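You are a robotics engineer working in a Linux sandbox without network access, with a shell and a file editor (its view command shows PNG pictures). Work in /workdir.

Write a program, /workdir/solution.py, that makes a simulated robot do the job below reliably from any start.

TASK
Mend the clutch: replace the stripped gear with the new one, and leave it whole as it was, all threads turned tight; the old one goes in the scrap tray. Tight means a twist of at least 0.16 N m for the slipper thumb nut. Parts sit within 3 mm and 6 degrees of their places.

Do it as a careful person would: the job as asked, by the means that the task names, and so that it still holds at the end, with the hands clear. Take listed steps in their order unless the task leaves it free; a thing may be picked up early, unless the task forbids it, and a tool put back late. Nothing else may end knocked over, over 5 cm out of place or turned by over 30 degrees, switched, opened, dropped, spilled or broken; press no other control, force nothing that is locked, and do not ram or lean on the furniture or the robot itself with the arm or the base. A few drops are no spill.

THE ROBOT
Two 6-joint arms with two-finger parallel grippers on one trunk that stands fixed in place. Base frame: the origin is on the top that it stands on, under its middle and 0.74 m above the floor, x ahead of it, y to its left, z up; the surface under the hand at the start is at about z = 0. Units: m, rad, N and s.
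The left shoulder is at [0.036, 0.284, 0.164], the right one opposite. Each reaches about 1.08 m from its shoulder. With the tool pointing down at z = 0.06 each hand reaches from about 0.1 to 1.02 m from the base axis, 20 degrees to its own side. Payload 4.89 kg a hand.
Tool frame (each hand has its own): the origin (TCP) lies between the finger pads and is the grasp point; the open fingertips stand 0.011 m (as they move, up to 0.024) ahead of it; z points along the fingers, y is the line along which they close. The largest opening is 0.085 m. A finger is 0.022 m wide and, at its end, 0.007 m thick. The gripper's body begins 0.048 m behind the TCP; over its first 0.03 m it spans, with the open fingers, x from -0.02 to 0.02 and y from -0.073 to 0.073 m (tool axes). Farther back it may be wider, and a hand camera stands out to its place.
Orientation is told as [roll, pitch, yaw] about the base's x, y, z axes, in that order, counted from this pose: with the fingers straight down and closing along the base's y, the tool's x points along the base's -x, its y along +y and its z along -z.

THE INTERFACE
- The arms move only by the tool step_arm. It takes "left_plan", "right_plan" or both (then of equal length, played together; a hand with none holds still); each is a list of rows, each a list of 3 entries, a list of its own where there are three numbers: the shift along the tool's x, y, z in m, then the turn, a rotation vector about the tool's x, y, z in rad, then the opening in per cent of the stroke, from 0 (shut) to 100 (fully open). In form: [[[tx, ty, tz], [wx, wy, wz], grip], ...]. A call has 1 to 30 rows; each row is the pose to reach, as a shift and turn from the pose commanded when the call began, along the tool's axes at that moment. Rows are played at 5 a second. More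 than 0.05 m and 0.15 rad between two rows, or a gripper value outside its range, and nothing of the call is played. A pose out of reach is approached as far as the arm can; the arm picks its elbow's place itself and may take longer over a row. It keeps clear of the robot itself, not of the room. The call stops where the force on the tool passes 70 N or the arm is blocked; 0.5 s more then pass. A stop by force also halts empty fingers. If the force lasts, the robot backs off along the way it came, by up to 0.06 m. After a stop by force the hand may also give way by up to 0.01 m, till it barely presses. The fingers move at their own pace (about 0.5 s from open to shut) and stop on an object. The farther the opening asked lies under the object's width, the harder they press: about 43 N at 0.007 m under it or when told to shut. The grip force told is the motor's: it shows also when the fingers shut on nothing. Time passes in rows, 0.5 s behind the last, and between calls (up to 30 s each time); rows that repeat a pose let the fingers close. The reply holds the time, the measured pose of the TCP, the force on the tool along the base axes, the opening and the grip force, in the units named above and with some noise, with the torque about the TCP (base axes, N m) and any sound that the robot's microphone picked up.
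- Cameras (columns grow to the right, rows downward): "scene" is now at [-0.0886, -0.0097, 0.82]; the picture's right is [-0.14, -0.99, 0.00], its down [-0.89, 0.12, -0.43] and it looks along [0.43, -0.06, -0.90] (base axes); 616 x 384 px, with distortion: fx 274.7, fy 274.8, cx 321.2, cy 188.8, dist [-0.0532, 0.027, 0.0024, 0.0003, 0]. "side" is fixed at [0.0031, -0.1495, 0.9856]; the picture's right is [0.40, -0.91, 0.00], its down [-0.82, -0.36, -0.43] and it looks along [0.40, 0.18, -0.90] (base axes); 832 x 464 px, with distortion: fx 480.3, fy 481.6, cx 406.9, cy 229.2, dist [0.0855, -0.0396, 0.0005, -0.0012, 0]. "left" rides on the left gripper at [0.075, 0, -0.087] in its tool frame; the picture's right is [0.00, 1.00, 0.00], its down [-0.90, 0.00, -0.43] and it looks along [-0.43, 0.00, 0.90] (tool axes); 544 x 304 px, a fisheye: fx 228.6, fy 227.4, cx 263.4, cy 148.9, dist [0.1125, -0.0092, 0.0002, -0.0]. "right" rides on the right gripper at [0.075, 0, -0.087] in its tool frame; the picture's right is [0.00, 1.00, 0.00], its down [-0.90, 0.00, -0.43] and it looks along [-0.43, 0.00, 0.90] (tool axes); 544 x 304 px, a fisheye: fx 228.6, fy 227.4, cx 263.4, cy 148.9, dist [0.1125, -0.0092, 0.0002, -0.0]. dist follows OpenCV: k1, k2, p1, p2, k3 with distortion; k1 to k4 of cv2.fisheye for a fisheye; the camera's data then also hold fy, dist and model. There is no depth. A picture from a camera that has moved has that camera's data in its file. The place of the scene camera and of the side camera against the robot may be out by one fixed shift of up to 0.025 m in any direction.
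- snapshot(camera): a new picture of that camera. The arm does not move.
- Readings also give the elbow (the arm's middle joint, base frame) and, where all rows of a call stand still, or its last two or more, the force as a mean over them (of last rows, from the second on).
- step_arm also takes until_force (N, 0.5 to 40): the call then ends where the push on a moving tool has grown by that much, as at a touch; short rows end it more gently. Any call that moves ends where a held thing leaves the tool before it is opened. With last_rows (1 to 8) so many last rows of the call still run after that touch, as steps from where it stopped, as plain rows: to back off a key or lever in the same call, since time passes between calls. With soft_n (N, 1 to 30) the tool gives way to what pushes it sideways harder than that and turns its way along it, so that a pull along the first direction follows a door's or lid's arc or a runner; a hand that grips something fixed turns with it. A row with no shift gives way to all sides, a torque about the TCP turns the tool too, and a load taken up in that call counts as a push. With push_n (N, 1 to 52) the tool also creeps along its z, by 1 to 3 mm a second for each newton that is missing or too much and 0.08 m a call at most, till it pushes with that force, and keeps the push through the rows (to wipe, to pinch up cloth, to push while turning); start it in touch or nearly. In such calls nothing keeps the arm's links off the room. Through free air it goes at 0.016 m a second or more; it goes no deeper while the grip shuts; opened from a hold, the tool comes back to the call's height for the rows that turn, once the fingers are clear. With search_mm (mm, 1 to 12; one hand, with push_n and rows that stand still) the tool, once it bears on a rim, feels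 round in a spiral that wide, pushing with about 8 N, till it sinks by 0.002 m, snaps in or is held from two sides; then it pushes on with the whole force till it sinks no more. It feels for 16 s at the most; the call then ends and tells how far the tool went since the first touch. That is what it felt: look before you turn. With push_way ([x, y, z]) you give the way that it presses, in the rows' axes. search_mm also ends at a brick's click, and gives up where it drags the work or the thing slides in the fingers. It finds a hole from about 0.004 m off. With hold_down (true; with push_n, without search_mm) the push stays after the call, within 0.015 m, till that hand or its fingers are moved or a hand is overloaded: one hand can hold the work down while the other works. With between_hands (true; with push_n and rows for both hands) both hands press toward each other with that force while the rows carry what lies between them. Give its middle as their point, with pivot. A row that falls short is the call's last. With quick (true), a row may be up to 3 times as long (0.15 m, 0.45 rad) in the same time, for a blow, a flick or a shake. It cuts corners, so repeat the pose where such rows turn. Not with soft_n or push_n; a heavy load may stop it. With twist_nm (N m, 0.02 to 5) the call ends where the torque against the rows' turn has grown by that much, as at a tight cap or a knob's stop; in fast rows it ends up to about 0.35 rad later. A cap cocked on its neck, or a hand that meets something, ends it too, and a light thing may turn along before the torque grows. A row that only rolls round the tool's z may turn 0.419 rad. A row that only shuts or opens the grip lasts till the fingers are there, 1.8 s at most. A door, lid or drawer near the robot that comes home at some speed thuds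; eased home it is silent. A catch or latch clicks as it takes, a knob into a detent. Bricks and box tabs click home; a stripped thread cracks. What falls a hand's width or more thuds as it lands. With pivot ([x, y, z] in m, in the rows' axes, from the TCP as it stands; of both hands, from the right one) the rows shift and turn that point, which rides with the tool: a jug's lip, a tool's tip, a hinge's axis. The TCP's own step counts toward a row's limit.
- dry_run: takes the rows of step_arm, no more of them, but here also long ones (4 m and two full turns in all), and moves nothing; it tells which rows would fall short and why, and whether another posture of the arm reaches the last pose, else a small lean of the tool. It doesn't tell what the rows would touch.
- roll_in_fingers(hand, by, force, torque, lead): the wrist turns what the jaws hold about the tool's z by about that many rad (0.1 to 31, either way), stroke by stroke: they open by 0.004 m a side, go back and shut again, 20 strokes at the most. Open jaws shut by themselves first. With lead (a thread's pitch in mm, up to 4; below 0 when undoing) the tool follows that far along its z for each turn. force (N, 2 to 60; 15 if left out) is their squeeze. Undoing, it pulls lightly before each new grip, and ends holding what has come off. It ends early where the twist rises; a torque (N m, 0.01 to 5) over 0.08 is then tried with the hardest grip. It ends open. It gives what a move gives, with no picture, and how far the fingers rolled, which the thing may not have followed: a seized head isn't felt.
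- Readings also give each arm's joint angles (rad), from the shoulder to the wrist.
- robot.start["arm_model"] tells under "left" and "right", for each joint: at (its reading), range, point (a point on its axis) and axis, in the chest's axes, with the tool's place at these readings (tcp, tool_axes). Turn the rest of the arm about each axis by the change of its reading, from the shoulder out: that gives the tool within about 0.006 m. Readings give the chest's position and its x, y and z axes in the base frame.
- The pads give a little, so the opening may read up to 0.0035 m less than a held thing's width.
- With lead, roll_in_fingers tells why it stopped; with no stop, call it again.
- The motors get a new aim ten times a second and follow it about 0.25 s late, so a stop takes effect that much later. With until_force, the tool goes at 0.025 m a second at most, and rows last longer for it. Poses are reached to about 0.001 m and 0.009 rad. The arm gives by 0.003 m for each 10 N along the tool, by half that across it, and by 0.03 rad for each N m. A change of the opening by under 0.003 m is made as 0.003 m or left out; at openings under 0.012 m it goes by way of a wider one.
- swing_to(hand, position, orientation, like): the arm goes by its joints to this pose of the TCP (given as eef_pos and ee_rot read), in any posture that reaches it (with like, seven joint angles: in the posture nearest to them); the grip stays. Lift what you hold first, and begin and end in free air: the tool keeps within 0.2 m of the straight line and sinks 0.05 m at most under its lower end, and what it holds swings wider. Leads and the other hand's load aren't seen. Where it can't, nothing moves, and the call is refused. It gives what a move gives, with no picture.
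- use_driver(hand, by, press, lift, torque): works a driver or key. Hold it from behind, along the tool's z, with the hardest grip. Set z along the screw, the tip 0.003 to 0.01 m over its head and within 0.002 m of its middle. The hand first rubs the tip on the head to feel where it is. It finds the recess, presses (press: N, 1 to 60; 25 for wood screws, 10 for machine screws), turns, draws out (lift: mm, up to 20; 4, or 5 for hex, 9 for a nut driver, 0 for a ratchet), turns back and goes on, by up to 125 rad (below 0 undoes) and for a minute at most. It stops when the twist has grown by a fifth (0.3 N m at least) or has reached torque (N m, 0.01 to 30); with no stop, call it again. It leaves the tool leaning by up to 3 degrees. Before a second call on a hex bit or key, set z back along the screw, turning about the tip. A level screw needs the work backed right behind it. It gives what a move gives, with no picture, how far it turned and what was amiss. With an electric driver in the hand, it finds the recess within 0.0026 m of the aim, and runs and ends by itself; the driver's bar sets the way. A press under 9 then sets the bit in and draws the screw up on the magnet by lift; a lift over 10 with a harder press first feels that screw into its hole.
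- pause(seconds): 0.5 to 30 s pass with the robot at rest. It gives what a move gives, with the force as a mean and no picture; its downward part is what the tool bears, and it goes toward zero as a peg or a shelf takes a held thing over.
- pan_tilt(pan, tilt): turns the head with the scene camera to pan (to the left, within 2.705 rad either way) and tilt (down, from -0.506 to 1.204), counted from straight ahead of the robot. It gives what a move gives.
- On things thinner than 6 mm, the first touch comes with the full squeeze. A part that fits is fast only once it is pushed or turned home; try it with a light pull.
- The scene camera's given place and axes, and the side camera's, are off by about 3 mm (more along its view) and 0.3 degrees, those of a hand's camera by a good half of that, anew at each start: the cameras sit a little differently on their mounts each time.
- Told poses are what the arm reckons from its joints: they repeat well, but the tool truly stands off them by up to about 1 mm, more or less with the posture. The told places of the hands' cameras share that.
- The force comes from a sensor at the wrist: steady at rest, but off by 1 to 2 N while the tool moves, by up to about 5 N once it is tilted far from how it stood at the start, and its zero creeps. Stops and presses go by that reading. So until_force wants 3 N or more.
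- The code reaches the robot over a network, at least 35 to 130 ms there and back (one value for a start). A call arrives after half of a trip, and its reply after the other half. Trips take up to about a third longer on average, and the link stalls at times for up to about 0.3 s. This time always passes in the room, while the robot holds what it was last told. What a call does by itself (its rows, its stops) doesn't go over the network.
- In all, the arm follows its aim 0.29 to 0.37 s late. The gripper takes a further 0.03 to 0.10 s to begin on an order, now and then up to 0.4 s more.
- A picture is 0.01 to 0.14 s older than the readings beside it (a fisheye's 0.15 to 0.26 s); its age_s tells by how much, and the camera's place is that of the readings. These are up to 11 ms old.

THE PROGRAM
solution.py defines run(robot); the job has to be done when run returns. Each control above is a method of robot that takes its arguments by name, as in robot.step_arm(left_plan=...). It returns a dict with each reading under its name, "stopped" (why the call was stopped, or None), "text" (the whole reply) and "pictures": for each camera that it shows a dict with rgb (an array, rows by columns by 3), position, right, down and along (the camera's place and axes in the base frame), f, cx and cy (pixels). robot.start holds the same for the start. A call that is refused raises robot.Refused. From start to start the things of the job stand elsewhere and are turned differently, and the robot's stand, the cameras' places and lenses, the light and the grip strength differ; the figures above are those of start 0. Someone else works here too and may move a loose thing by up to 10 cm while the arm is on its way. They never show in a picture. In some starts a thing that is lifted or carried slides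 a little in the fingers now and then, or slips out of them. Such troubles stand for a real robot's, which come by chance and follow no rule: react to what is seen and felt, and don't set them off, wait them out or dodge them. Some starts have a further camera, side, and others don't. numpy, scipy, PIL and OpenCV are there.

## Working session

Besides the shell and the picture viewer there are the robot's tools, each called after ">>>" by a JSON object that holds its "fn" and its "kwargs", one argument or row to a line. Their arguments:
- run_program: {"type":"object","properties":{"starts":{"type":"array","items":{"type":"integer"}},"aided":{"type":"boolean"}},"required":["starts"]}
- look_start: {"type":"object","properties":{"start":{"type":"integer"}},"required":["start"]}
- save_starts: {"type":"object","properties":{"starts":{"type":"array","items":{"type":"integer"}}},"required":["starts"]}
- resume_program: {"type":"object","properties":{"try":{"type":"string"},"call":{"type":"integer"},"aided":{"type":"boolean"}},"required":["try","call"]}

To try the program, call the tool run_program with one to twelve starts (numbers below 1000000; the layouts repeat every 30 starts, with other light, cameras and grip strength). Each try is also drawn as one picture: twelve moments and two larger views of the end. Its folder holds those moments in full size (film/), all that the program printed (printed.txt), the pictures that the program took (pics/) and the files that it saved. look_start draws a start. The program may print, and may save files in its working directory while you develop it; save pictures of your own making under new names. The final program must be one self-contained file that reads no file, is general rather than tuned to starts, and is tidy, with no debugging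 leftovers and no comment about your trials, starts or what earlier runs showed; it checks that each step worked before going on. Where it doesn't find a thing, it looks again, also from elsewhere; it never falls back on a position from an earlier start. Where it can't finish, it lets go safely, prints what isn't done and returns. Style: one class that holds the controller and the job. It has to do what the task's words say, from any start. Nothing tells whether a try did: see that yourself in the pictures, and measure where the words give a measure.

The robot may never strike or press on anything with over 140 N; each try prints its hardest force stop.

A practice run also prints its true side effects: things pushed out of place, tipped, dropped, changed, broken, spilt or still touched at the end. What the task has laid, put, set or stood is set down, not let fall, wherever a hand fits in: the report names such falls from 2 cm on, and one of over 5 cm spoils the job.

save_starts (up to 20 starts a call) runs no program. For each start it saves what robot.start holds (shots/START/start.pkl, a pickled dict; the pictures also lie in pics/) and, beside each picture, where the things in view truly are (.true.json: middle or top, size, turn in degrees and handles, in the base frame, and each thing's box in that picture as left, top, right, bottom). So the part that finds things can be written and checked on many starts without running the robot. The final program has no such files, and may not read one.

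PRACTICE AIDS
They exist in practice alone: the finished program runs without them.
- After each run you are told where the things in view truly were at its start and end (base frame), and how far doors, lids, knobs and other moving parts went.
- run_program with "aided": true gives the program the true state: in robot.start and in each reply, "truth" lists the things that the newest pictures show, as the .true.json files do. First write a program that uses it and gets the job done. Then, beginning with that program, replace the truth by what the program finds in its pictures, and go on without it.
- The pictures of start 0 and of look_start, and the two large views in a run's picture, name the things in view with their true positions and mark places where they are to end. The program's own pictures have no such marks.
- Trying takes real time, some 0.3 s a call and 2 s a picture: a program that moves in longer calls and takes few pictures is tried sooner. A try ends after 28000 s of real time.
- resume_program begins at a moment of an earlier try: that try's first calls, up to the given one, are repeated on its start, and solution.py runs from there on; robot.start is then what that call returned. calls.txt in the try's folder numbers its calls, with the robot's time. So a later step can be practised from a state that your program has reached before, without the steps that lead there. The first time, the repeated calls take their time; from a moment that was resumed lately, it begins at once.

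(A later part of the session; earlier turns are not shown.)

View /workdir/view/scenes0.png

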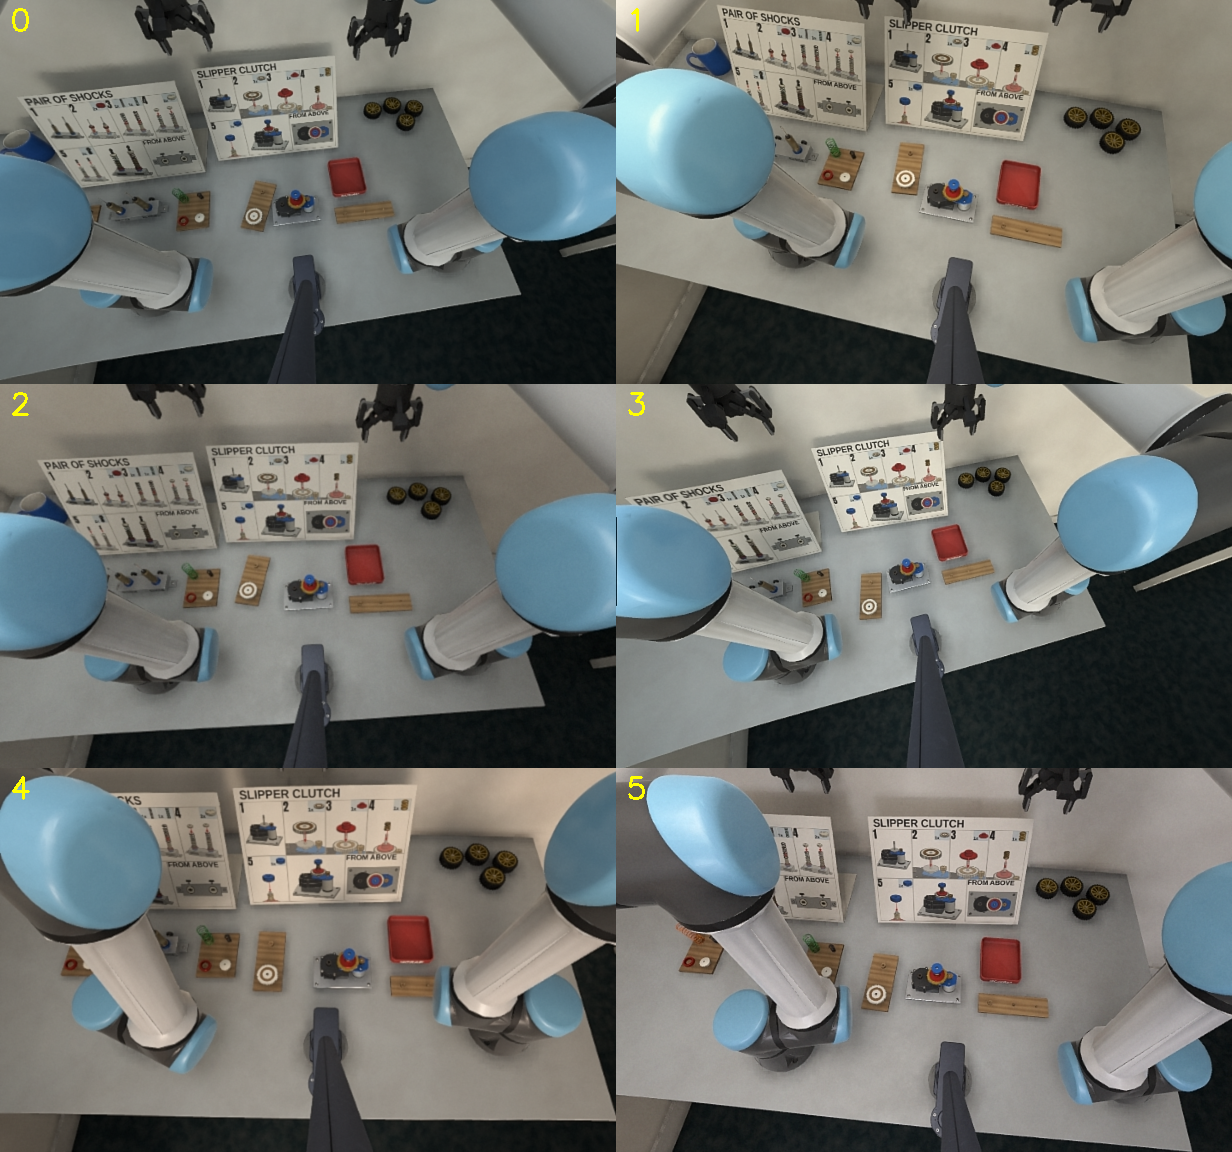

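View /workdir/view/scenes6.png

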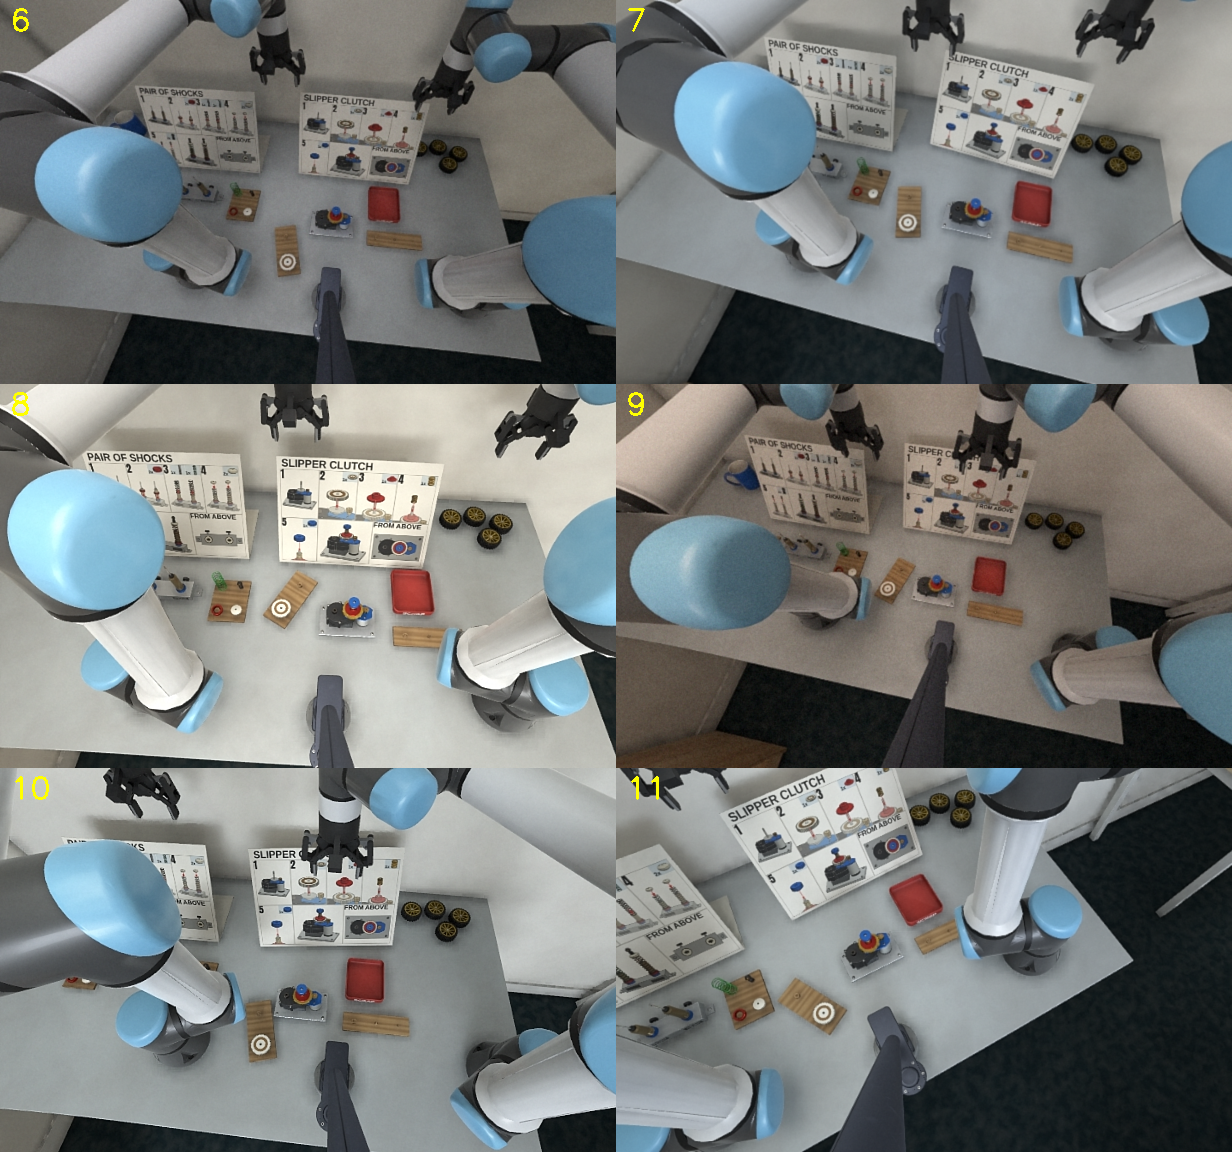

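```bash
cd /workdir; python3 -c "
import pickle, json, glob, numpy as np
seen=set()
for s in range(30):
    d=pickle.load(open(f'shots/{s}/start.pkl','rb'))
    T={}
    for f in glob.glob(f'shots/{s}/pics/*.true.json'):
        for t in json.load(open(f))['things']:
            if 'centre' in t: T.setdefault(t['name'],{})[tuple(t['centre'])]=t
            if t['name'] not in seen: seen.add(t['name']); print('      NEW',t)
    g=lambda n: [(t['centre'][:2],t['yaw']) for t in T.get(n,{}).values()]
    print(s, 'clutch',g('stripped gear'),'new',g('new gear'),'tray',g('scrap tray'),'gb',g('gear board'),'pb',g('peg board'),'cb',g('clutch board'), 'side' in d['pictures'])
"
```

```text
      NEW {'name': 'new gear', 'centre': [0.232, 0.137, 0.02], 'size': [0.051, 0.051, 0.008], 'yaw': -109.0, 'tilt': 0, 'foot_top_z': [0.016, 0.024], 'box': [304, 274, 331, 300]}
      NEW {'name': 'pressure plate', 'centre': [0.24, 0.0, 0.093], 'size': [0.039, 0.039, 0.012], 'yaw': -90.0, 'tilt': 0, 'foot_top_z': [0.087, 0.099], 'box': [367, 291, 387, 309]}
      NEW {'name': 'slipper coil', 'centre': [0.24, 0.0, 0.107], 'size': [0.015, 0.015, 0.016], 'yaw': -90.0, 'tilt': 0, 'foot_top_z': [0.099, 0.115]}
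      NEW {'name': 'slipper thumb nut', 'centre': [0.24, 0.0, 0.121], 'size': [0.026, 0.025, 0.012], 'yaw': -90.0, 'tilt': 0, 'foot_top_z': [0.115, 0.127], 'box': [369, 286, 383, 301]}
      NEW {'name': 'stripped gear', 'centre': [0.24, 0.0, 0.083], 'size': [0.051, 0.051, 0.008], 'yaw': -90.0, 'tilt': 0, 'foot_top_z': [0.079, 0.087], 'box': [363, 287, 391, 313]}
      NEW {'name': 'scrap tray', 'top': [0.332, -0.17, 0.004], 'size': [0.1, 0.12], 'yaw': -90.0}
      NEW {'name': 'leaflet', 'centre': [0.556, 0.046, 0.133], 'size': [0.42, 0.193, 0.265], 'yaw': -90.0, 'tilt': 0, 'foot_top_z': [0.0, 0.265], 'box': [320, 55, 540, 252]}
      NEW {'name': 'buggy wheel', 'centre': [0.6, -0.32, 0.013], 'size': [0.068, 0.068, 0.026], 'yaw': 90.0, 'tilt': 0, 'foot_top_z': [0.0, 0.026], 'box': [560, 207, 595, 240]}
      NEW {'name': 'rod end', 'centre': [0.323, 0.305, 0.027], 'size': [0.014, 0.012, 0.028], 'yaw': -90.0, 'tilt': 0, 'foot_top_z': [0.013, 0.041], 'box': [265, 215, 274, 225]}
      NEW {'name': 'short green coil', 'centre': [0.323, 0.359, 0.042], 'size': [0.026, 0.026, 0.068], 'yaw': -90.0, 'tilt': 0, 'foot_top_z': [0.008, 0.076], 'box': [235, 196, 257, 220]}
0 clutch [([0.24, 0.0], -90.0)] new [([0.232, 0.137], -109.0)] tray [([0.332, -0.17], -90.0)] gb [] pb [] cb [] True
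      NEW {'name': 'gear board', 'centre': [0.324, 0.193, 0.011], 'size': [0.072, 0.164, 0.022], 'yaw': -84.0, 'tilt': 0, 'foot_top_z': [0.0, 0.022], 'box': [309, 187, 346, 257]}
      NEW {'name': 'spring cup', 'centre': [0.251, 0.355, 0.019], 'size': [0.028, 0.028, 0.012], 'yaw': -90.0, 'tilt': 0, 'foot_top_z': [0.013, 0.025], 'box': [241, 237, 255, 250]}
1 clutch [([0.24, 0.05], -90.0)] new [([0.281, 0.189], -84.0)] tray [([0.332, -0.12], -90.0)] gb [([0.324, 0.193], -84.0)] pb [] cb [] True
2 clutch [([0.24, 0.0], -90.0)] new [([0.261, 0.185], -101.0)] tray [([0.332, -0.17], -90.0)] gb [] pb [] cb [] True
      NEW {'name': 'clutch board', 'centre': [0.205, -0.205, 0.011], 'size': [0.184, 0.052, 0.021], 'yaw': -90.0, 'tilt': 0, 'foot_top_z': [0.0, 0.021], 'box': [431, 344, 513, 410]}
3 clutch [([0.24, 0.0], -90.0)] new [([0.163, 0.155], -100.0)] tray [([0.332, -0.17], -90.0)] gb [] pb [] cb [([0.205, -0.205], -90.0)] True
4 clutch [([0.19, -0.05], -90.0)] new [([0.176, 0.146], -91.0)] tray [] gb [] pb [] cb [] True
5 clutch [([0.24, 0.05], -90.0)] new [([0.198, 0.207], -92.0)] tray [([0.332, -0.12], -90.0)] gb [] pb [] cb [] True
6 clutch [([0.24, 0.0], -90.0)] new [([0.095, 0.137], -76.0)] tray [([0.332, -0.17], -90.0)] gb [] pb [] cb [([0.205, -0.205], -90.0)] True
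      NEW {'name': 'peg board', 'centre': [0.285, 0.332, 0.01], 'size': [0.1, 0.124, 0.019], 'yaw': -90.0, 'tilt': 0, 'foot_top_z': [0.0, 0.019], 'box': [273, 237, 318, 290]}
7 clutch [([0.24, 0.0], -90.0)] new [([0.184, 0.177], -76.0)] tray [([0.332, -0.17], -90.0)] gb [] pb [([0.285, 0.332], -90.0)] cb [] True
8 clutch [([0.24, -0.05], -90.0)] new [([0.261, 0.135], -119.0)] tray [([0.332, -0.22], -90.0)] gb [([0.3, 0.113], -119.0)] pb [] cb [] True
      NEW {'name': 'preload collar', 'centre': [0.201, 0.409, 0.013], 'size': [0.03, 0.03, 0.009], 'yaw': -90.0, 'tilt': 0, 'foot_top_z': [0.008, 0.017], 'box': [309, 163, 322, 177]}
9 clutch [([0.19, 0.05], -90.0)] new [([0.165, 0.215], -107.0)] tray [([0.282, -0.12], -90.0)] gb [([0.207, 0.202], -107.0)] pb [([0.235, 0.382], -90.0)] cb [] True
10 clutch [([0.19, 0.1], -90.0)] new [([0.065, 0.199], -74.0)] tray [([0.282, -0.07], -90.0)] gb [] pb [] cb [([0.155, -0.105], -90.0)] True
11 clutch [([0.24, -0.05], -90.0)] new [([0.153, 0.121], -59.0)] tray [] gb [] pb [] cb [] True
12 clutch [([0.24, 0.0], -90.0)] new [([0.315, 0.129], -91.0)] tray [] gb [([0.359, 0.129], -91.0)] pb [] cb [] True
13 clutch [([0.19, 0.05], -90.0)] new [([0.102, 0.257], -108.0)] tray [([0.282, -0.12], -90.0)] gb [] pb [([0.235, 0.382], -90.0)] cb [] True
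14 clutch [([0.24, 0.05], -90.0)] new [([0.299, 0.164], -116.0)] tray [([0.332, -0.12], -90.0)] gb [] pb [] cb [] True
15 clutch [([0.19, 0.0], -90.0)] new [([0.073, 0.151], -56.0)] tray [] gb [] pb [] cb [] True
16 clutch [([0.19, 0.05], -90.0)] new [([0.174, 0.255], -99.0)] tray [] gb [] pb [([0.235, 0.382], -90.0)] cb [] True
17 clutch [([0.24, 0.0], -90.0)] new [([0.214, 0.163], -69.0)] tray [([0.332, -0.17], -90.0)] gb [] pb [] cb [] True
18 clutch [([0.24, 0.05], -90.0)] new [([0.103, 0.104], -52.0)] tray [] gb [] pb [([0.285, 0.382], -90.0)] cb [] True
19 clutch [([0.14, -0.05], -90.0)] new [([0.194, 0.146], -115.0)] tray [] gb [([0.234, 0.128], -115.0)] pb [] cb [] True
20 clutch [([0.24, 0.0], -90.0)] new [([0.238, 0.159], -121.0)] tray [([0.332, -0.17], -90.0)] gb [] pb [] cb [] True
21 clutch [([0.19, 0.05], -90.0)] new [([0.22, 0.194], -123.0)] tray [] gb [] pb [] cb [] True
22 clutch [([0.24, -0.05], -90.0)] new [([0.184, 0.084], -62.0)] tray [([0.332, -0.22], -90.0)] gb [] pb [] cb [] True
23 clutch [([0.24, 0.0], -90.0)] new [([0.242, 0.194], -79.0)] tray [([0.332, -0.17], -90.0)] gb [] pb [] cb [] True
24 clutch [([0.24, 0.0], -90.0)] new [([0.163, 0.208], -108.0)] tray [([0.332, -0.17], -90.0)] gb [] pb [] cb [] True
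25 clutch [([0.24, 0.0], -90.0)] new [([0.186, 0.172], -90.0)] tray [([0.332, -0.17], -90.0)] gb [] pb [] cb [] True
26 clutch [([0.24, 0.0], -90.0)] new [([0.235, 0.171], -119.0)] tray [([0.332, -0.17], -90.0)] gb [] pb [] cb [] True
27 clutch [([0.24, 0.0], -90.0)] new [([0.201, 0.144], -73.0)] tray [] gb [] pb [([0.285, 0.332], -90.0)] cb [] True
28 clutch [([0.24, 0.0], -90.0)] new [([0.089, 0.136], -54.0)] tray [([0.332, -0.17], -90.0)] gb [] pb [] cb [] True
29 clutch [([0.19, 0.0], -90.0)] new [([0.173, 0.17], -108.0)] tray [([0.282, -0.17], -90.0)] gb [([0.215, 0.156], -108.0)] pb [([0.235, 0.332], -90.0)] cb [] True
```

```bash
cd /workdir; cat > tools/base.py <<'EOF'
import numpy as np, cv2, pickle
from scipy.spatial.transform import Rotation as Rot
R0=np.diag([-1.,1.,-1.])
def ori(yaw=0.,pitch=0.,roll=0.): return Rot.from_euler('xyz',[roll,pitch,yaw]).as_matrix()@R0
class B:
    def __init__(s,robot):
        s.r=robot; s.last=robot.start; s.n=0
        s.g={h:min(100,s.last[h+'_gripper_width']/0.085*100) for h in('left','right')}
    def pose(s,h):
        return np.array(s.last[h+'_eef_pos']), Rot.from_euler('xyz',s.last[h+'_ee_rot']).as_matrix()@R0
    def call(s,name,**k):
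        r=getattr(s.r,name)(**k)
        if 'left_eef_pos' in r: s.last=r
        return r
    def move(s,h,p=None,R=None,g=None,v=0.04,w=0.14,hold=0,**k):
        p0,Rc=s.pose(h)
        p=p0 if p is None else np.array(p,float); R=Rc if R is None else R
        if g is not None: s.g[h]=g
        d=Rc.T@(p-p0); rv=Rot.from_matrix(Rc.T@R).as_rotvec()
        n=int(max(1,np.ceil(np.linalg.norm(d)/v),np.ceil(np.linalg.norm(rv)/w)))
        m=min(n,30-hold)
        rows=[[list(d*(i+1)/n),list(rv*(i+1)/n),s.g[h]] for i in range(m)]
        rows+=[rows[-1]]*hold
        r=s.call('step_arm',**{h+'_plan':rows},**k)
        if m<n and not r['stopped']: return s.move(h,p,R,None,v,w,hold,**k)
        return r
    def grip(s,h,width,n=3):
        s.g[h]=float(np.clip(width/0.085*100,0,100))
        return s.call('step_arm',**{h+'_plan':[[[0,0,0],[0,0,0],s.g[h]]]*n})
    def show(s,h,tag=''):
        l=s.last
        print(tag,'t',l['clock'],'p',l[h+'_eef_pos'],'r',l[h+'_ee_rot'],'F',l[h+'_ft_force'],'T',l[h+'_wrist_torque'],'w',l[h+'_gripper_width'],'gf',l[h+'_grip_force'],'q',l[h+'_joint angles'],'stop',l['stopped'])
    def snap(s,cam,tag):
        r=s.r.snapshot(camera=cam)
        pic=r['pictures'][cam]
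        pickle.dump({'pic':pic,'truth':r.get('truth'),'last':{k:v for k,v in s.last.items() if k!='pictures'}},open(f'{tag}.pkl','wb'))
        s.truth=r.get('truth')
        return pic
    def tr(s,names=('new gear','stripped gear','pressure plate','slipper coil','slipper thumb nut')):
        for t in s.truth or []:
            if t['name'] in names: print('    ',t['name'],t.get('centre'),'yaw',t.get('yaw'),'tilt',t.get('tilt'),t.get('foot_top_z'))
EOF
cat > tools/e1.py <<'EOF'
def run(robot):
    b=B(robot)
    print(dir(robot))
    h='right'
    r=b.move(h,[0.3,-0.2,0.33]); print(r['text']); print(r.keys(), r['pictures'].keys())
    b.snap(h,'a0')
    b.move(h,[0.26,0.0,0.30]); b.show(h); b.snap(h,'a1')
    b.move(h,[0.34,0.04,0.24],ori(0,-0.7)); b.show(h); b.snap(h,'leaf')
    b.move(h,[0.24,0.0,0.20],ori(0)); b.show(h); b.snap(h,'a2')
    b.move(h,[0.24,0.0,0.16],ori(0)); b.show(h); b.snap(h,'a3')
    b.move(h,[0.24,0.0,0.16],ori(np.pi/2)); b.show(h); b.snap(h,'a4')
    b.move(h,[0.24,0.0,0.125],ori(np.pi/2)); b.show(h); b.snap(h,'a5')
    b.move(h,[0.24,0.0,0.125],ori(0)); b.show(h); b.snap(h,'a6')
    b.snap('side','s1')
    b.move(h,[0.24,0.0,0.2],ori(0))
    b.move(h,[0.232,0.137,0.2],ori(np.pi/2)); b.show(h); b.snap(h,'a7')
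    b.move(h,[0.232,0.137,0.2],ori(0)); b.show(h)
    b.move(h,[0.232,0.137,0.07],ori(0)); b.show(h); b.snap(h,'a8')
    b.move(h,[0.232,0.137,0.2],ori(0))
    b.move(h,[0.205,-0.205,0.2],ori(0)); b.show(h); b.snap(h,'a9')
    b.move(h,[0.205,-0.205,0.06],ori(0)); b.show(h); b.snap(h,'a10')
    b.move(h,[0.30,-0.17,0.08],ori(0)); b.show(h); b.snap(h,'a11')
    r=robot.snapshot(camera='scene'); print(r.keys()); print(r['text'])
    b.move(h,[0.30,-0.17,0.3],ori(0))
EOF
cat tools/base.py tools/e1.py > solution.py
```

```text
(no output)
```

>>> {"fn": "run_program", "kwargs": {
  "starts": [0],
  "aided": true
}}

```text
start 0: the program ran to its end; ended at 36 s after 32 calls; force stops 0; side effects: none; picture: runs/003_start0/film.png
truly, at the start (base frame, m): new gear middle [0.232, 0.137, 0.02], turned -109.0 degrees; pressure plate middle [0.24, 0.0, 0.093], turned -90.0 degrees; slipper coil middle [0.24, 0.0, 0.107], turned -90.0 degrees; slipper thumb nut middle [0.24, 0.0, 0.121], turned -90.0 degrees; stripped gear middle [0.24, 0.0, 0.083], turned -90.0 degrees; scrap tray top [0.332, -0.17, 0.004], turned -90.0 degrees; leaflet middle [0.556, 0.046, 0.133], turned -90.0 degrees; buggy wheel middle [0.6, -0.32, 0.013], turned 90.0 degrees; buggy wheel middle [0.53, -0.43, 0.013], turned 165.0 degrees; buggy wheel middle [0.615, -0.4, 0.013], turned 115.0 degrees; scrap tray middle [0.332, -0.17, 0.012], turned -90.0 degrees; buggy wheel middle [0.59, -0.48, 0.013], turned 140.0 degrees; rod end middle [0.323, 0.305, 0.027], turned -90.0 degrees; short green coil middle [0.323, 0.359, 0.042], turned -90.0 degrees; leaflet middle [0.519, 0.51, 0.133], turned -90.0 degrees
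truly, at the end (base frame, m): new gear middle [0.232, 0.137, 0.02], turned -109.0 degrees; pressure plate middle [0.24, 0.0, 0.093], turned -90.0 degrees; slipper coil middle [0.24, 0.0, 0.107], turned -90.0 degrees; slipper thumb nut middle [0.24, 0.0, 0.121], turned -90.0 degrees; stripped gear middle [0.24, 0.0, 0.083], turned -90.0 degrees; scrap tray top [0.332, -0.17, 0.004], turned -90.0 degrees; scrap tray middle [0.332, -0.17, 0.012], turned -90.0 degrees; clutch board middle [0.205, -0.205, 0.011], turned -90.0 degrees; leaflet middle [0.556, 0.046, 0.133], turned -90.0 degrees; gear board middle [0.274, 0.123, 0.011], turned -109.0 degrees; rod end middle [0.323, 0.305, 0.027], turned -90.0 degrees; short green coil middle [0.323, 0.359, 0.042], turned -90.0 degrees; leaflet middle [0.519, 0.51, 0.133], turned -90.0 degrees; buggy wheel middle [0.6, -0.32, 0.013], turned 90.0 degrees
angles', 'right_elbow', "right joints allow a turn about the tool's z of", 'chest position', 'chest axes', 'head pan, tilt', 'truth', 'pictures']) dict_keys([])
 t 4.0 p [0.2603, 0.0006, 0.2993] r [-0.003, 0.0, 0.0] F [0.0, -0.6, 0.6] T [0.12, -0.03, 0.02] w 0.0853 gf 0.1 q [0.836, -0.099, 0.0, 1.787, 1.684, 1.574, 0.836] stop None
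 t 6.0 p [0.3399, 0.0403, 0.241] r [0.002, -0.7, -0.004] F [-1.0, -1.1, 0.3] T [0.15, -0.06, 0.06] w 0.0853 gf 0.0 q [1.023, 0.07, 0.0, 2.04, 2.524, 2.154, 0.901] stop None
 t 8.0 p [0.2403, -0.0002, 0.2003] r [0.001, -0.002, 0.002] F [0.5, 0.2, 0.4] T [-0.01, 0.08, 0.01] w 0.0853 gf 0.0 q [0.867, -0.065, 0.0, 2.018, 1.955, 1.571, 0.866] stop None
 t 9.2 p [0.2403, -0.0009, 0.1589] r [0.0, 0.0, 0.003] F [0.1, 0.0, 0.6] T [0.03, 0.01, 0.02] w 0.0853 gf 0.1 q [0.867, -0.019, 0.0, 2.089, 2.072, 1.571, 0.864] stop None
 t 12.5 p [0.2397, 0.0006, 0.1606] r [0.002, -0.002, 1.567] F [0.0, -0.3, 0.4] T [0.05, -0.01, 0.01] w 0.0853 gf 0.1 q [0.867, -0.019, 0.0, 2.084, 2.066, 1.567, -0.698] stop None
 t 13.5 p [0.2399, 0.0001, 0.1247] r [-0.002, 0.003, 1.574] F [-0.3, -0.7, 0.3] T [0.11, -0.03, 0.03] w 0.0853 gf 0.0 q [0.871, 0.035, 0.0, 2.14, 2.171, 1.574, -0.703] stop None
 t 16.8 p [0.2402, 0.0, 0.1249] r [-0.002, -0.002, 0.0] F [-0.4, -0.7, 0.9] T [0.1, -0.05, 0.01] w 0.0853 gf 0.0 q [0.869, 0.033, 0.0, 2.14, 2.173, 1.573, 0.867] stop None
 t 21.2 p [0.2327, 0.1366, 0.2001] r [0.0, -0.002, 1.568] F [0.4, -0.9, 0.5] T [0.13, 0.05, 0.01] w 0.0853 gf 0.0 q [1.037, 0.236, 0.0, 1.688, 1.923, 1.569, -0.531] stop None
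 t 24.5 p [0.2323, 0.1376, 0.2] r [0.0, -0.003, -0.002] F [0.0, -0.4, 1.1] T [0.05, -0.02, 0.0] w 0.0853 gf 0.1 q [1.04, 0.237, 0.0, 1.686, 1.923, 1.574, 1.042] stop None
 t 26.0 p [0.2315, 0.1366, 0.0702] r [0.0, -0.003, 0.002] F [-0.5, -0.6, 0.2] T [0.09, -0.07, 0.01] w 0.0853 gf 0.0 q [1.04, 0.387, 0.0, 1.859, 2.248, 1.574, 1.04] stop None
 t 30.4 p [0.2053, -0.2042, 0.1999] r [0.0, 0.0, 0.002] F [-0.2, 0.5, 0.7] T [-0.05, -0.02, 0.0] w 0.0853 gf 0.1 q [0.438, -0.674, 0.0, 2.384, 1.71, 1.571, 0.436] stop None
 t 32.0 p [0.2048, -0.2058, 0.0604] r [-0.003, -0.002, 0.002] F [-0.2, -0.5, 0.3] T [0.09, -0.01, 0.02] w 0.0853 gf 0.0 q [0.436, -0.45, 0.0, 2.693, 2.243, 1.574, 0.436] stop None
 t 33.4 p [0.3009, -0.1703, 0.0792] r [0.002, 0.002, -0.009] F [-0.6, -0.9, 0.7] T [0.11, -0.1, 0.0] w 0.0853 gf 0.0 q [0.405, -0.171, 0.0, 2.471, 2.3, 1.569, 0.414] stop None
dict_keys(['stopped', 'text', 'taken', 'truth', 'pictures'])
taken
```

```bash
cd /workdir; ls runs/003_start0 runs/003_start0/pics; head -40 runs/003_start0/printed.txt | cut -c1-900; cat runs/003_start0/calls.txt | cut -c1-200
```

```text
runs/003_start0:
a0.pkl
a1.pkl
a10.pkl
a11.pkl
a2.pkl
a3.pkl
a4.pkl
a5.pkl
a6.pkl
a7.pkl
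a8.pkl
a9.pkl
calls.txt
film
film.png
leaf.pkl
pics
printed.txt
s1.pkl
solution.py

runs/003_start0/pics:
000_left.json
000_left.png
000_right.json
000_right.png
000_scene.json
000_scene.png
000_side.json
000_side.png
002_right.json
002_right.png
004_right.json
004_right.png
007_right.json
007_right.png
009_right.json
009_right.png
011_right.json
011_right.png
014_right.json
014_right.png
016_right.json
016_right.png
018_right.json
018_right.png
019_side.json
019_side.png
023_right.json
023_right.png
027_right.json
027_right.png
031_right.json
031_right.png
033_right.json
033_right.png
035_right.json
035_right.png
036_scene.json
036_scene.png
['Refused', '__class__', '__copy__', '__deepcopy__', '__delattr__', '__dict__', '__dir__', '__doc__', '__eq__', '__firstlineno__', '__format__', '__ge__', '__getattr__', '__getattribute__', '__getstate__', '__gt__', '__hash__', '__init__', '__init_subclass__', '__le__', '__lt__', '__module__', '__ne__', '__new__', '__reduce__', '__reduce_ex__', '__repr__', '__setattr__', '__sizeof__', '__static_attributes__', '__str__', '__subclasshook__', '__weakref__', '_answer', '_n', 'start']
clock: 1.9
left_eef_pos: [0.5235, 0.2016, 0.3964]
left_ee_rot: [0.0, 0.0, 0.0]
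left_ft_force: [-0.1, -0.1, -0.1]
left_wrist_torque: [0.02, -0.02, 0.0]
left_gripper_width: 0.0853
left_grip_force: 0.1
left_joint angles: [0.176, 0.014, 0.0, 1.429, 1.443, 1.571, 0.176]
left_elbow: [0.0651, 0.4121, 0.5889]
right_eef_pos: [0.2996, -0.2003, 0.3302]
right_ee_rot: [0.0, -0.003, 0.0]
right_ft_force: [-0.6, -0.6, 0.8]
right_wrist_torque: [0.12, -0.08, 0.0]
right_gripper_width: 0.0853
right_grip_force: 0.0
right_joint angles: [0.319, -0.476, 0.0, 1.97, 1.496, 1.573, 0.319]
right_elbow: [-0.1267, -0.474, 0.5419]
right joints allow a turn about the tool's z of: [2.618, -3.316]
chest position: [-0.0001, 0.0, 0.1639]
chest axes: [[1.0, -0.0001, 0.0], [0.0001, 1.0, 0.0], [0.0, 0.0, 1.0]]
head pan, tilt: [-0.136, 1.126]
dict_keys(['stopped', 'text', 'clock', 'left_eef_pos', 'left_ee_rot', 'left_ft_force', 'left_wrist_torque', 'left_gripper_width', 'left_grip_force', 'left_joint angles', 'left_elbow', 'right_eef_pos', 'right_ee_rot', 'right_ft_force', 'right_wrist_torque', 'right_gripper_width', 'right_grip_force', 'right_joint angles', 'right_elbow', "right joints allow a turn about the tool's z of", 'chest position', 'chest axes', 'head pan, tilt', 'truth', 'pictures']) dict_keys([])
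 t 4.0 p [0.2603, 0.0006, 0.2993] r [-0.003, 0.0, 0.0] F [0.0, -0.6, 0.6] T [0.12, -0.03, 0.02] w 0.0853 gf 0.1 q [0.836, -0.099, 0.0, 1.787, 1.684, 1.574, 0.836] stop None
 t 6.0 p [0.3399, 0.0403, 0.241] r [0.002, -0.7, -0.004] F [-1.0, -1.1, 0.3] T [0.15, -0.06, 0.06] w 0.0853 gf 0.0 q [1.023, 0.07, 0.0, 2.04, 2.524, 2.154, 0.901] stop None
 t 8.0 p [0.2403, -0.0002, 0.2003] r [0.001, -0.002, 0.002] F [0.5, 0.2, 0.4] T [-0.01, 0.08, 0.01] w 0.0853 gf 0.0 q [0.867, -0.065, 0.0, 2.018, 1.955, 1.571, 0.866] stop None
 t 9.2 p [0.2403, -0.0009, 0.1589] r [0.0, 0.0, 0.003] F [0.1, 0.0, 0.6] T [0.03, 0.01, 0.02] w 0.0853 gf 0.1 q [0.867, -0.019, 0.0, 2.089, 2.072, 1.571, 0.864] stop None
 t 12.5 p [0.2397, 0.0006, 0.1606] r [0.002, -0.002, 1.567] F [0.0, -0.3, 0.4] T [0.05, -0.01, 0.01] w 0.0853 gf 0.1 q [0.867, -0.019, 0.0, 2.084, 2.066, 1.567, -0.698] stop None
 t 13.5 p [0.2399, 0.0001, 0.1247] r [-0.002, 0.003, 1.574] F [-0.3, -0.7, 0.3] T [0.11, -0.03, 0.03] w 0.0853 gf 0.0 q [0.871, 0.035, 0.0, 2.14, 2.171, 1.574, -0.703] stop None
 t 16.8 p [0.2402, 0.0, 0.1249] r [-0.002, -0.002, 0.0] F [-0.4, -0.7, 0.9] T [0.1, -0.05, 0.01] w 0.0853 gf 0.0 q [0.869, 0.033, 0.0, 2.14, 2.173, 1.573, 0.867] stop None
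 t 21.2 p [0.2327, 0.1366, 0.2001] r [0.0, -0.002, 1.568] F [0.4, -0.9, 0.5] T [0.13, 0.05, 0.01] w 0.0853 gf 0.0 q [1.037, 0.236, 0.0, 1.688, 1.923, 1.569, -0.531] stop None
 t 24.5 p [0.2323, 0.1376, 0.2] r [0.0, -0.003, -0.002] F [0.0, -0.4, 1.1] T [0.05, -0.02, 0.0] w 0.0853 gf 0.1 q [1.04, 0.237, 0.0, 1.686, 1.923, 1.574, 1.042] stop None
 t 26.0 p [0.2315, 0.1366, 0.0702] r [0.0, -0.003, 0.002] F [-0.5, -0.6, 0.2] T [0.09, -0.07, 0.01] w 0.0853 gf 0.0 q [1.04, 0.387, 0.0, 1.859, 2.248, 1.574, 1.04] stop None
 t 30.4 p [0.2053, -0.2042, 0.1999] r [0.0, 0.0, 0.002] F [-0.2, 0.5, 0.7] T [-0.05, -0.02, 0.0] w 0.0853 gf 0.1 q [0.438, -0.674, 0.0, 2.384, 1.71, 1.571, 0.436] stop None
 t 32.0 p [0.2048, -0.2058, 0.0604] r [-0.003, -0.002, 0.002] F [-0.2, -0.5, 0.3] T [0.09, -0.01, 0.02] w 0.0853 gf 0.0 q [0.436, -0.45, 0.0, 2.693, 2.243, 1.574, 0.436] stop None
 t 33.4 p [0.3009, -0.1703, 0.0792] r [0.002, 0.002, -0.009] F [-0.6, -0.9, 0.7] T [0.11, -0.1, 0.0] w 0.0853 gf 0.0 q [0.405, -0.171, 0.0, 2.471, 2.3, 1.569, 0.414] stop None
dict_keys(['stopped', 'text', 'taken', 'truth', 'pictures'])
taken
1 1.9 s step_arm
2 2.0 s snapshot
3 4.0 s step_arm
4 4.0 s snapshot
5 6.0 s step_arm
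6 6.1 s snapshot
7 8.0 s step_arm
8 8.1 s snapshot
9 9.2 s step_arm
10 9.3 s snapshot
11 12.5 s step_arm
12 12.6 s snapshot
13 13.5 s step_arm
14 13.6 s snapshot
15 16.8 s step_arm
16 16.9 s snapshot
17 17.0 s snapshot
18 18.1 s step_arm
19 21.2 s step_arm
20 21.3 s snapshot
21 24.5 s step_arm
22 26.0 s step_arm
23 26.1 s snapshot
24 27.6 s step_arm
25 30.4 s step_arm
26 30.5 s snapshot
27 32.0 s step_arm
28 32.1 s snapshot
29 33.4 s step_arm
30 33.5 s snapshot
31 33.7 s snapshot
32 35.6 s step_arm
```

View /workdir/runs/003_start0/film.png

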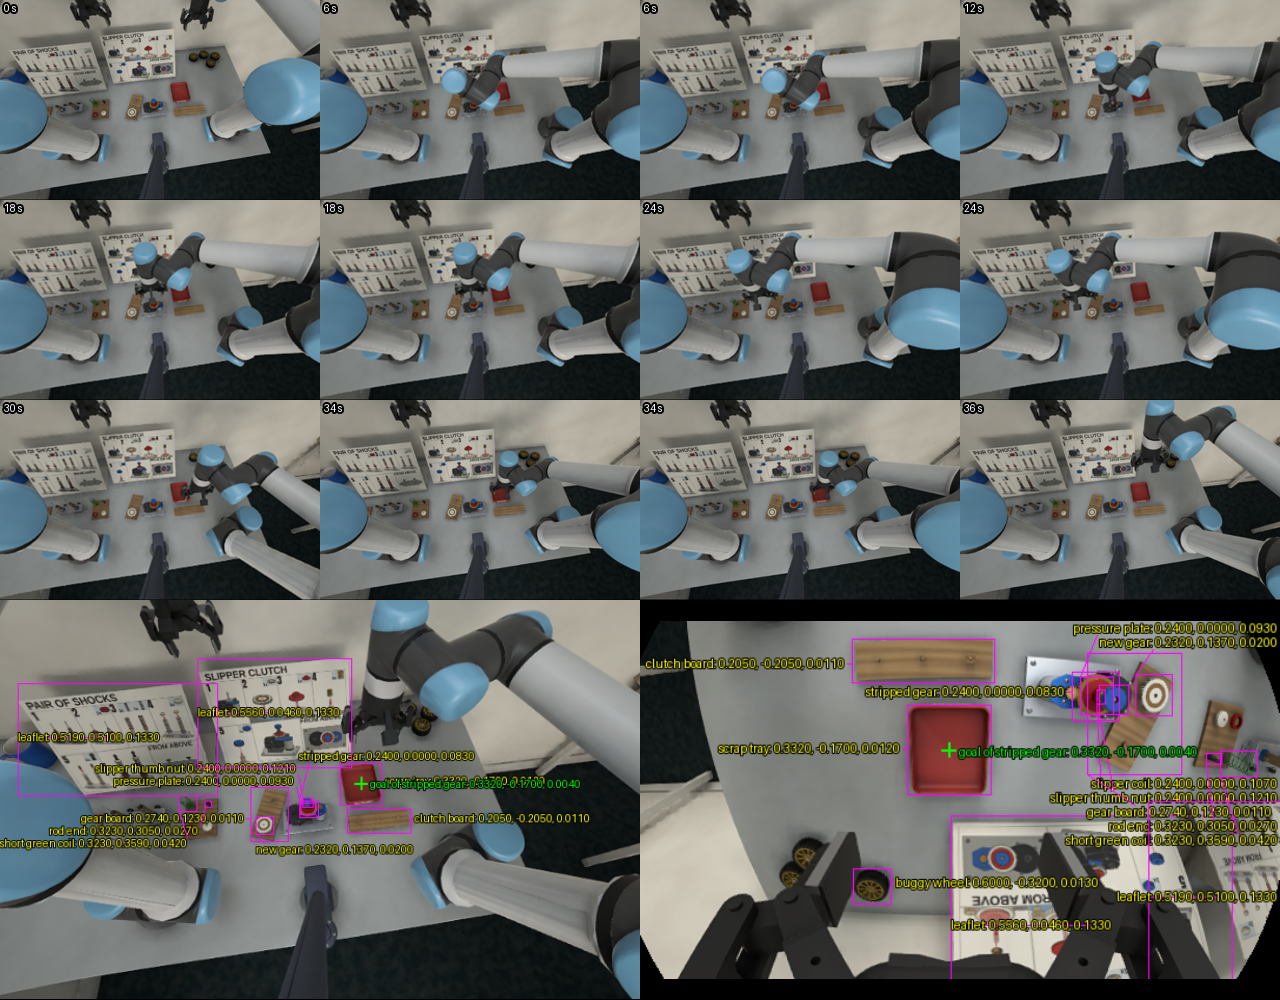

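```bash
cd /workdir; cat > tools/mos.py <<'EOF'
import sys, pickle, cv2, numpy as np, os
def load(f):
    if f.endswith('.pkl'): return cv2.cvtColor(np.asarray(pickle.load(open(f,'rb'))['pic']['rgb']),cv2.COLOR_RGB2BGR)
    return cv2.imread(f)
def mos(files,out,scale=1,cols=2,crop=None,rot=False):
    ims=[]
    for f in files:
        im=load(f) if isinstance(f,str) else f
        if crop: im=im[crop[1]:crop[3],crop[0]:crop[2]]
        if rot: im=im[::-1,::-1]
        im=cv2.resize(im,None,fx=scale,fy=scale,interpolation=cv2.INTER_CUBIC)
        if isinstance(f,str): cv2.putText(im,os.path.basename(f)[:-4],(4,14),0,0.5,(0,255,255),1)
        ims.append(im)
    while len(ims)%cols: ims.append(np.zeros_like(ims[0]))
    cv2.imwrite(out,np.vstack([np.hstack(ims[i:i+cols]) for i in range(0,len(ims),cols)]))
if __name__=='__main__':
    out,scale,cols,crop=sys.argv[1:5]
    mos(sys.argv[5:],out,float(scale),int(cols),None if crop=='-' else list(map(int,crop.split(','))))
EOF
R=runs/003_start0
python3 -c "
import sys; sys.path.insert(0,'tools')
from mos import *
mos(['$R/leaf.pkl'],'view/a.png',2.5,1,rot=True)"
python3 tools/mos.py view/b.png 2.2 3 160,20,370,290 $R/a2.pkl $R/a3.pkl $R/a4.pkl $R/a5.pkl $R/a6.pkl $R/a8.pkl
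python3 tools/mos.py view/c.png 1.25 2 - $R/a1.pkl $R/a9.pkl $R/a10.pkl $R/a11.pkl
```

```text
(no output)
```

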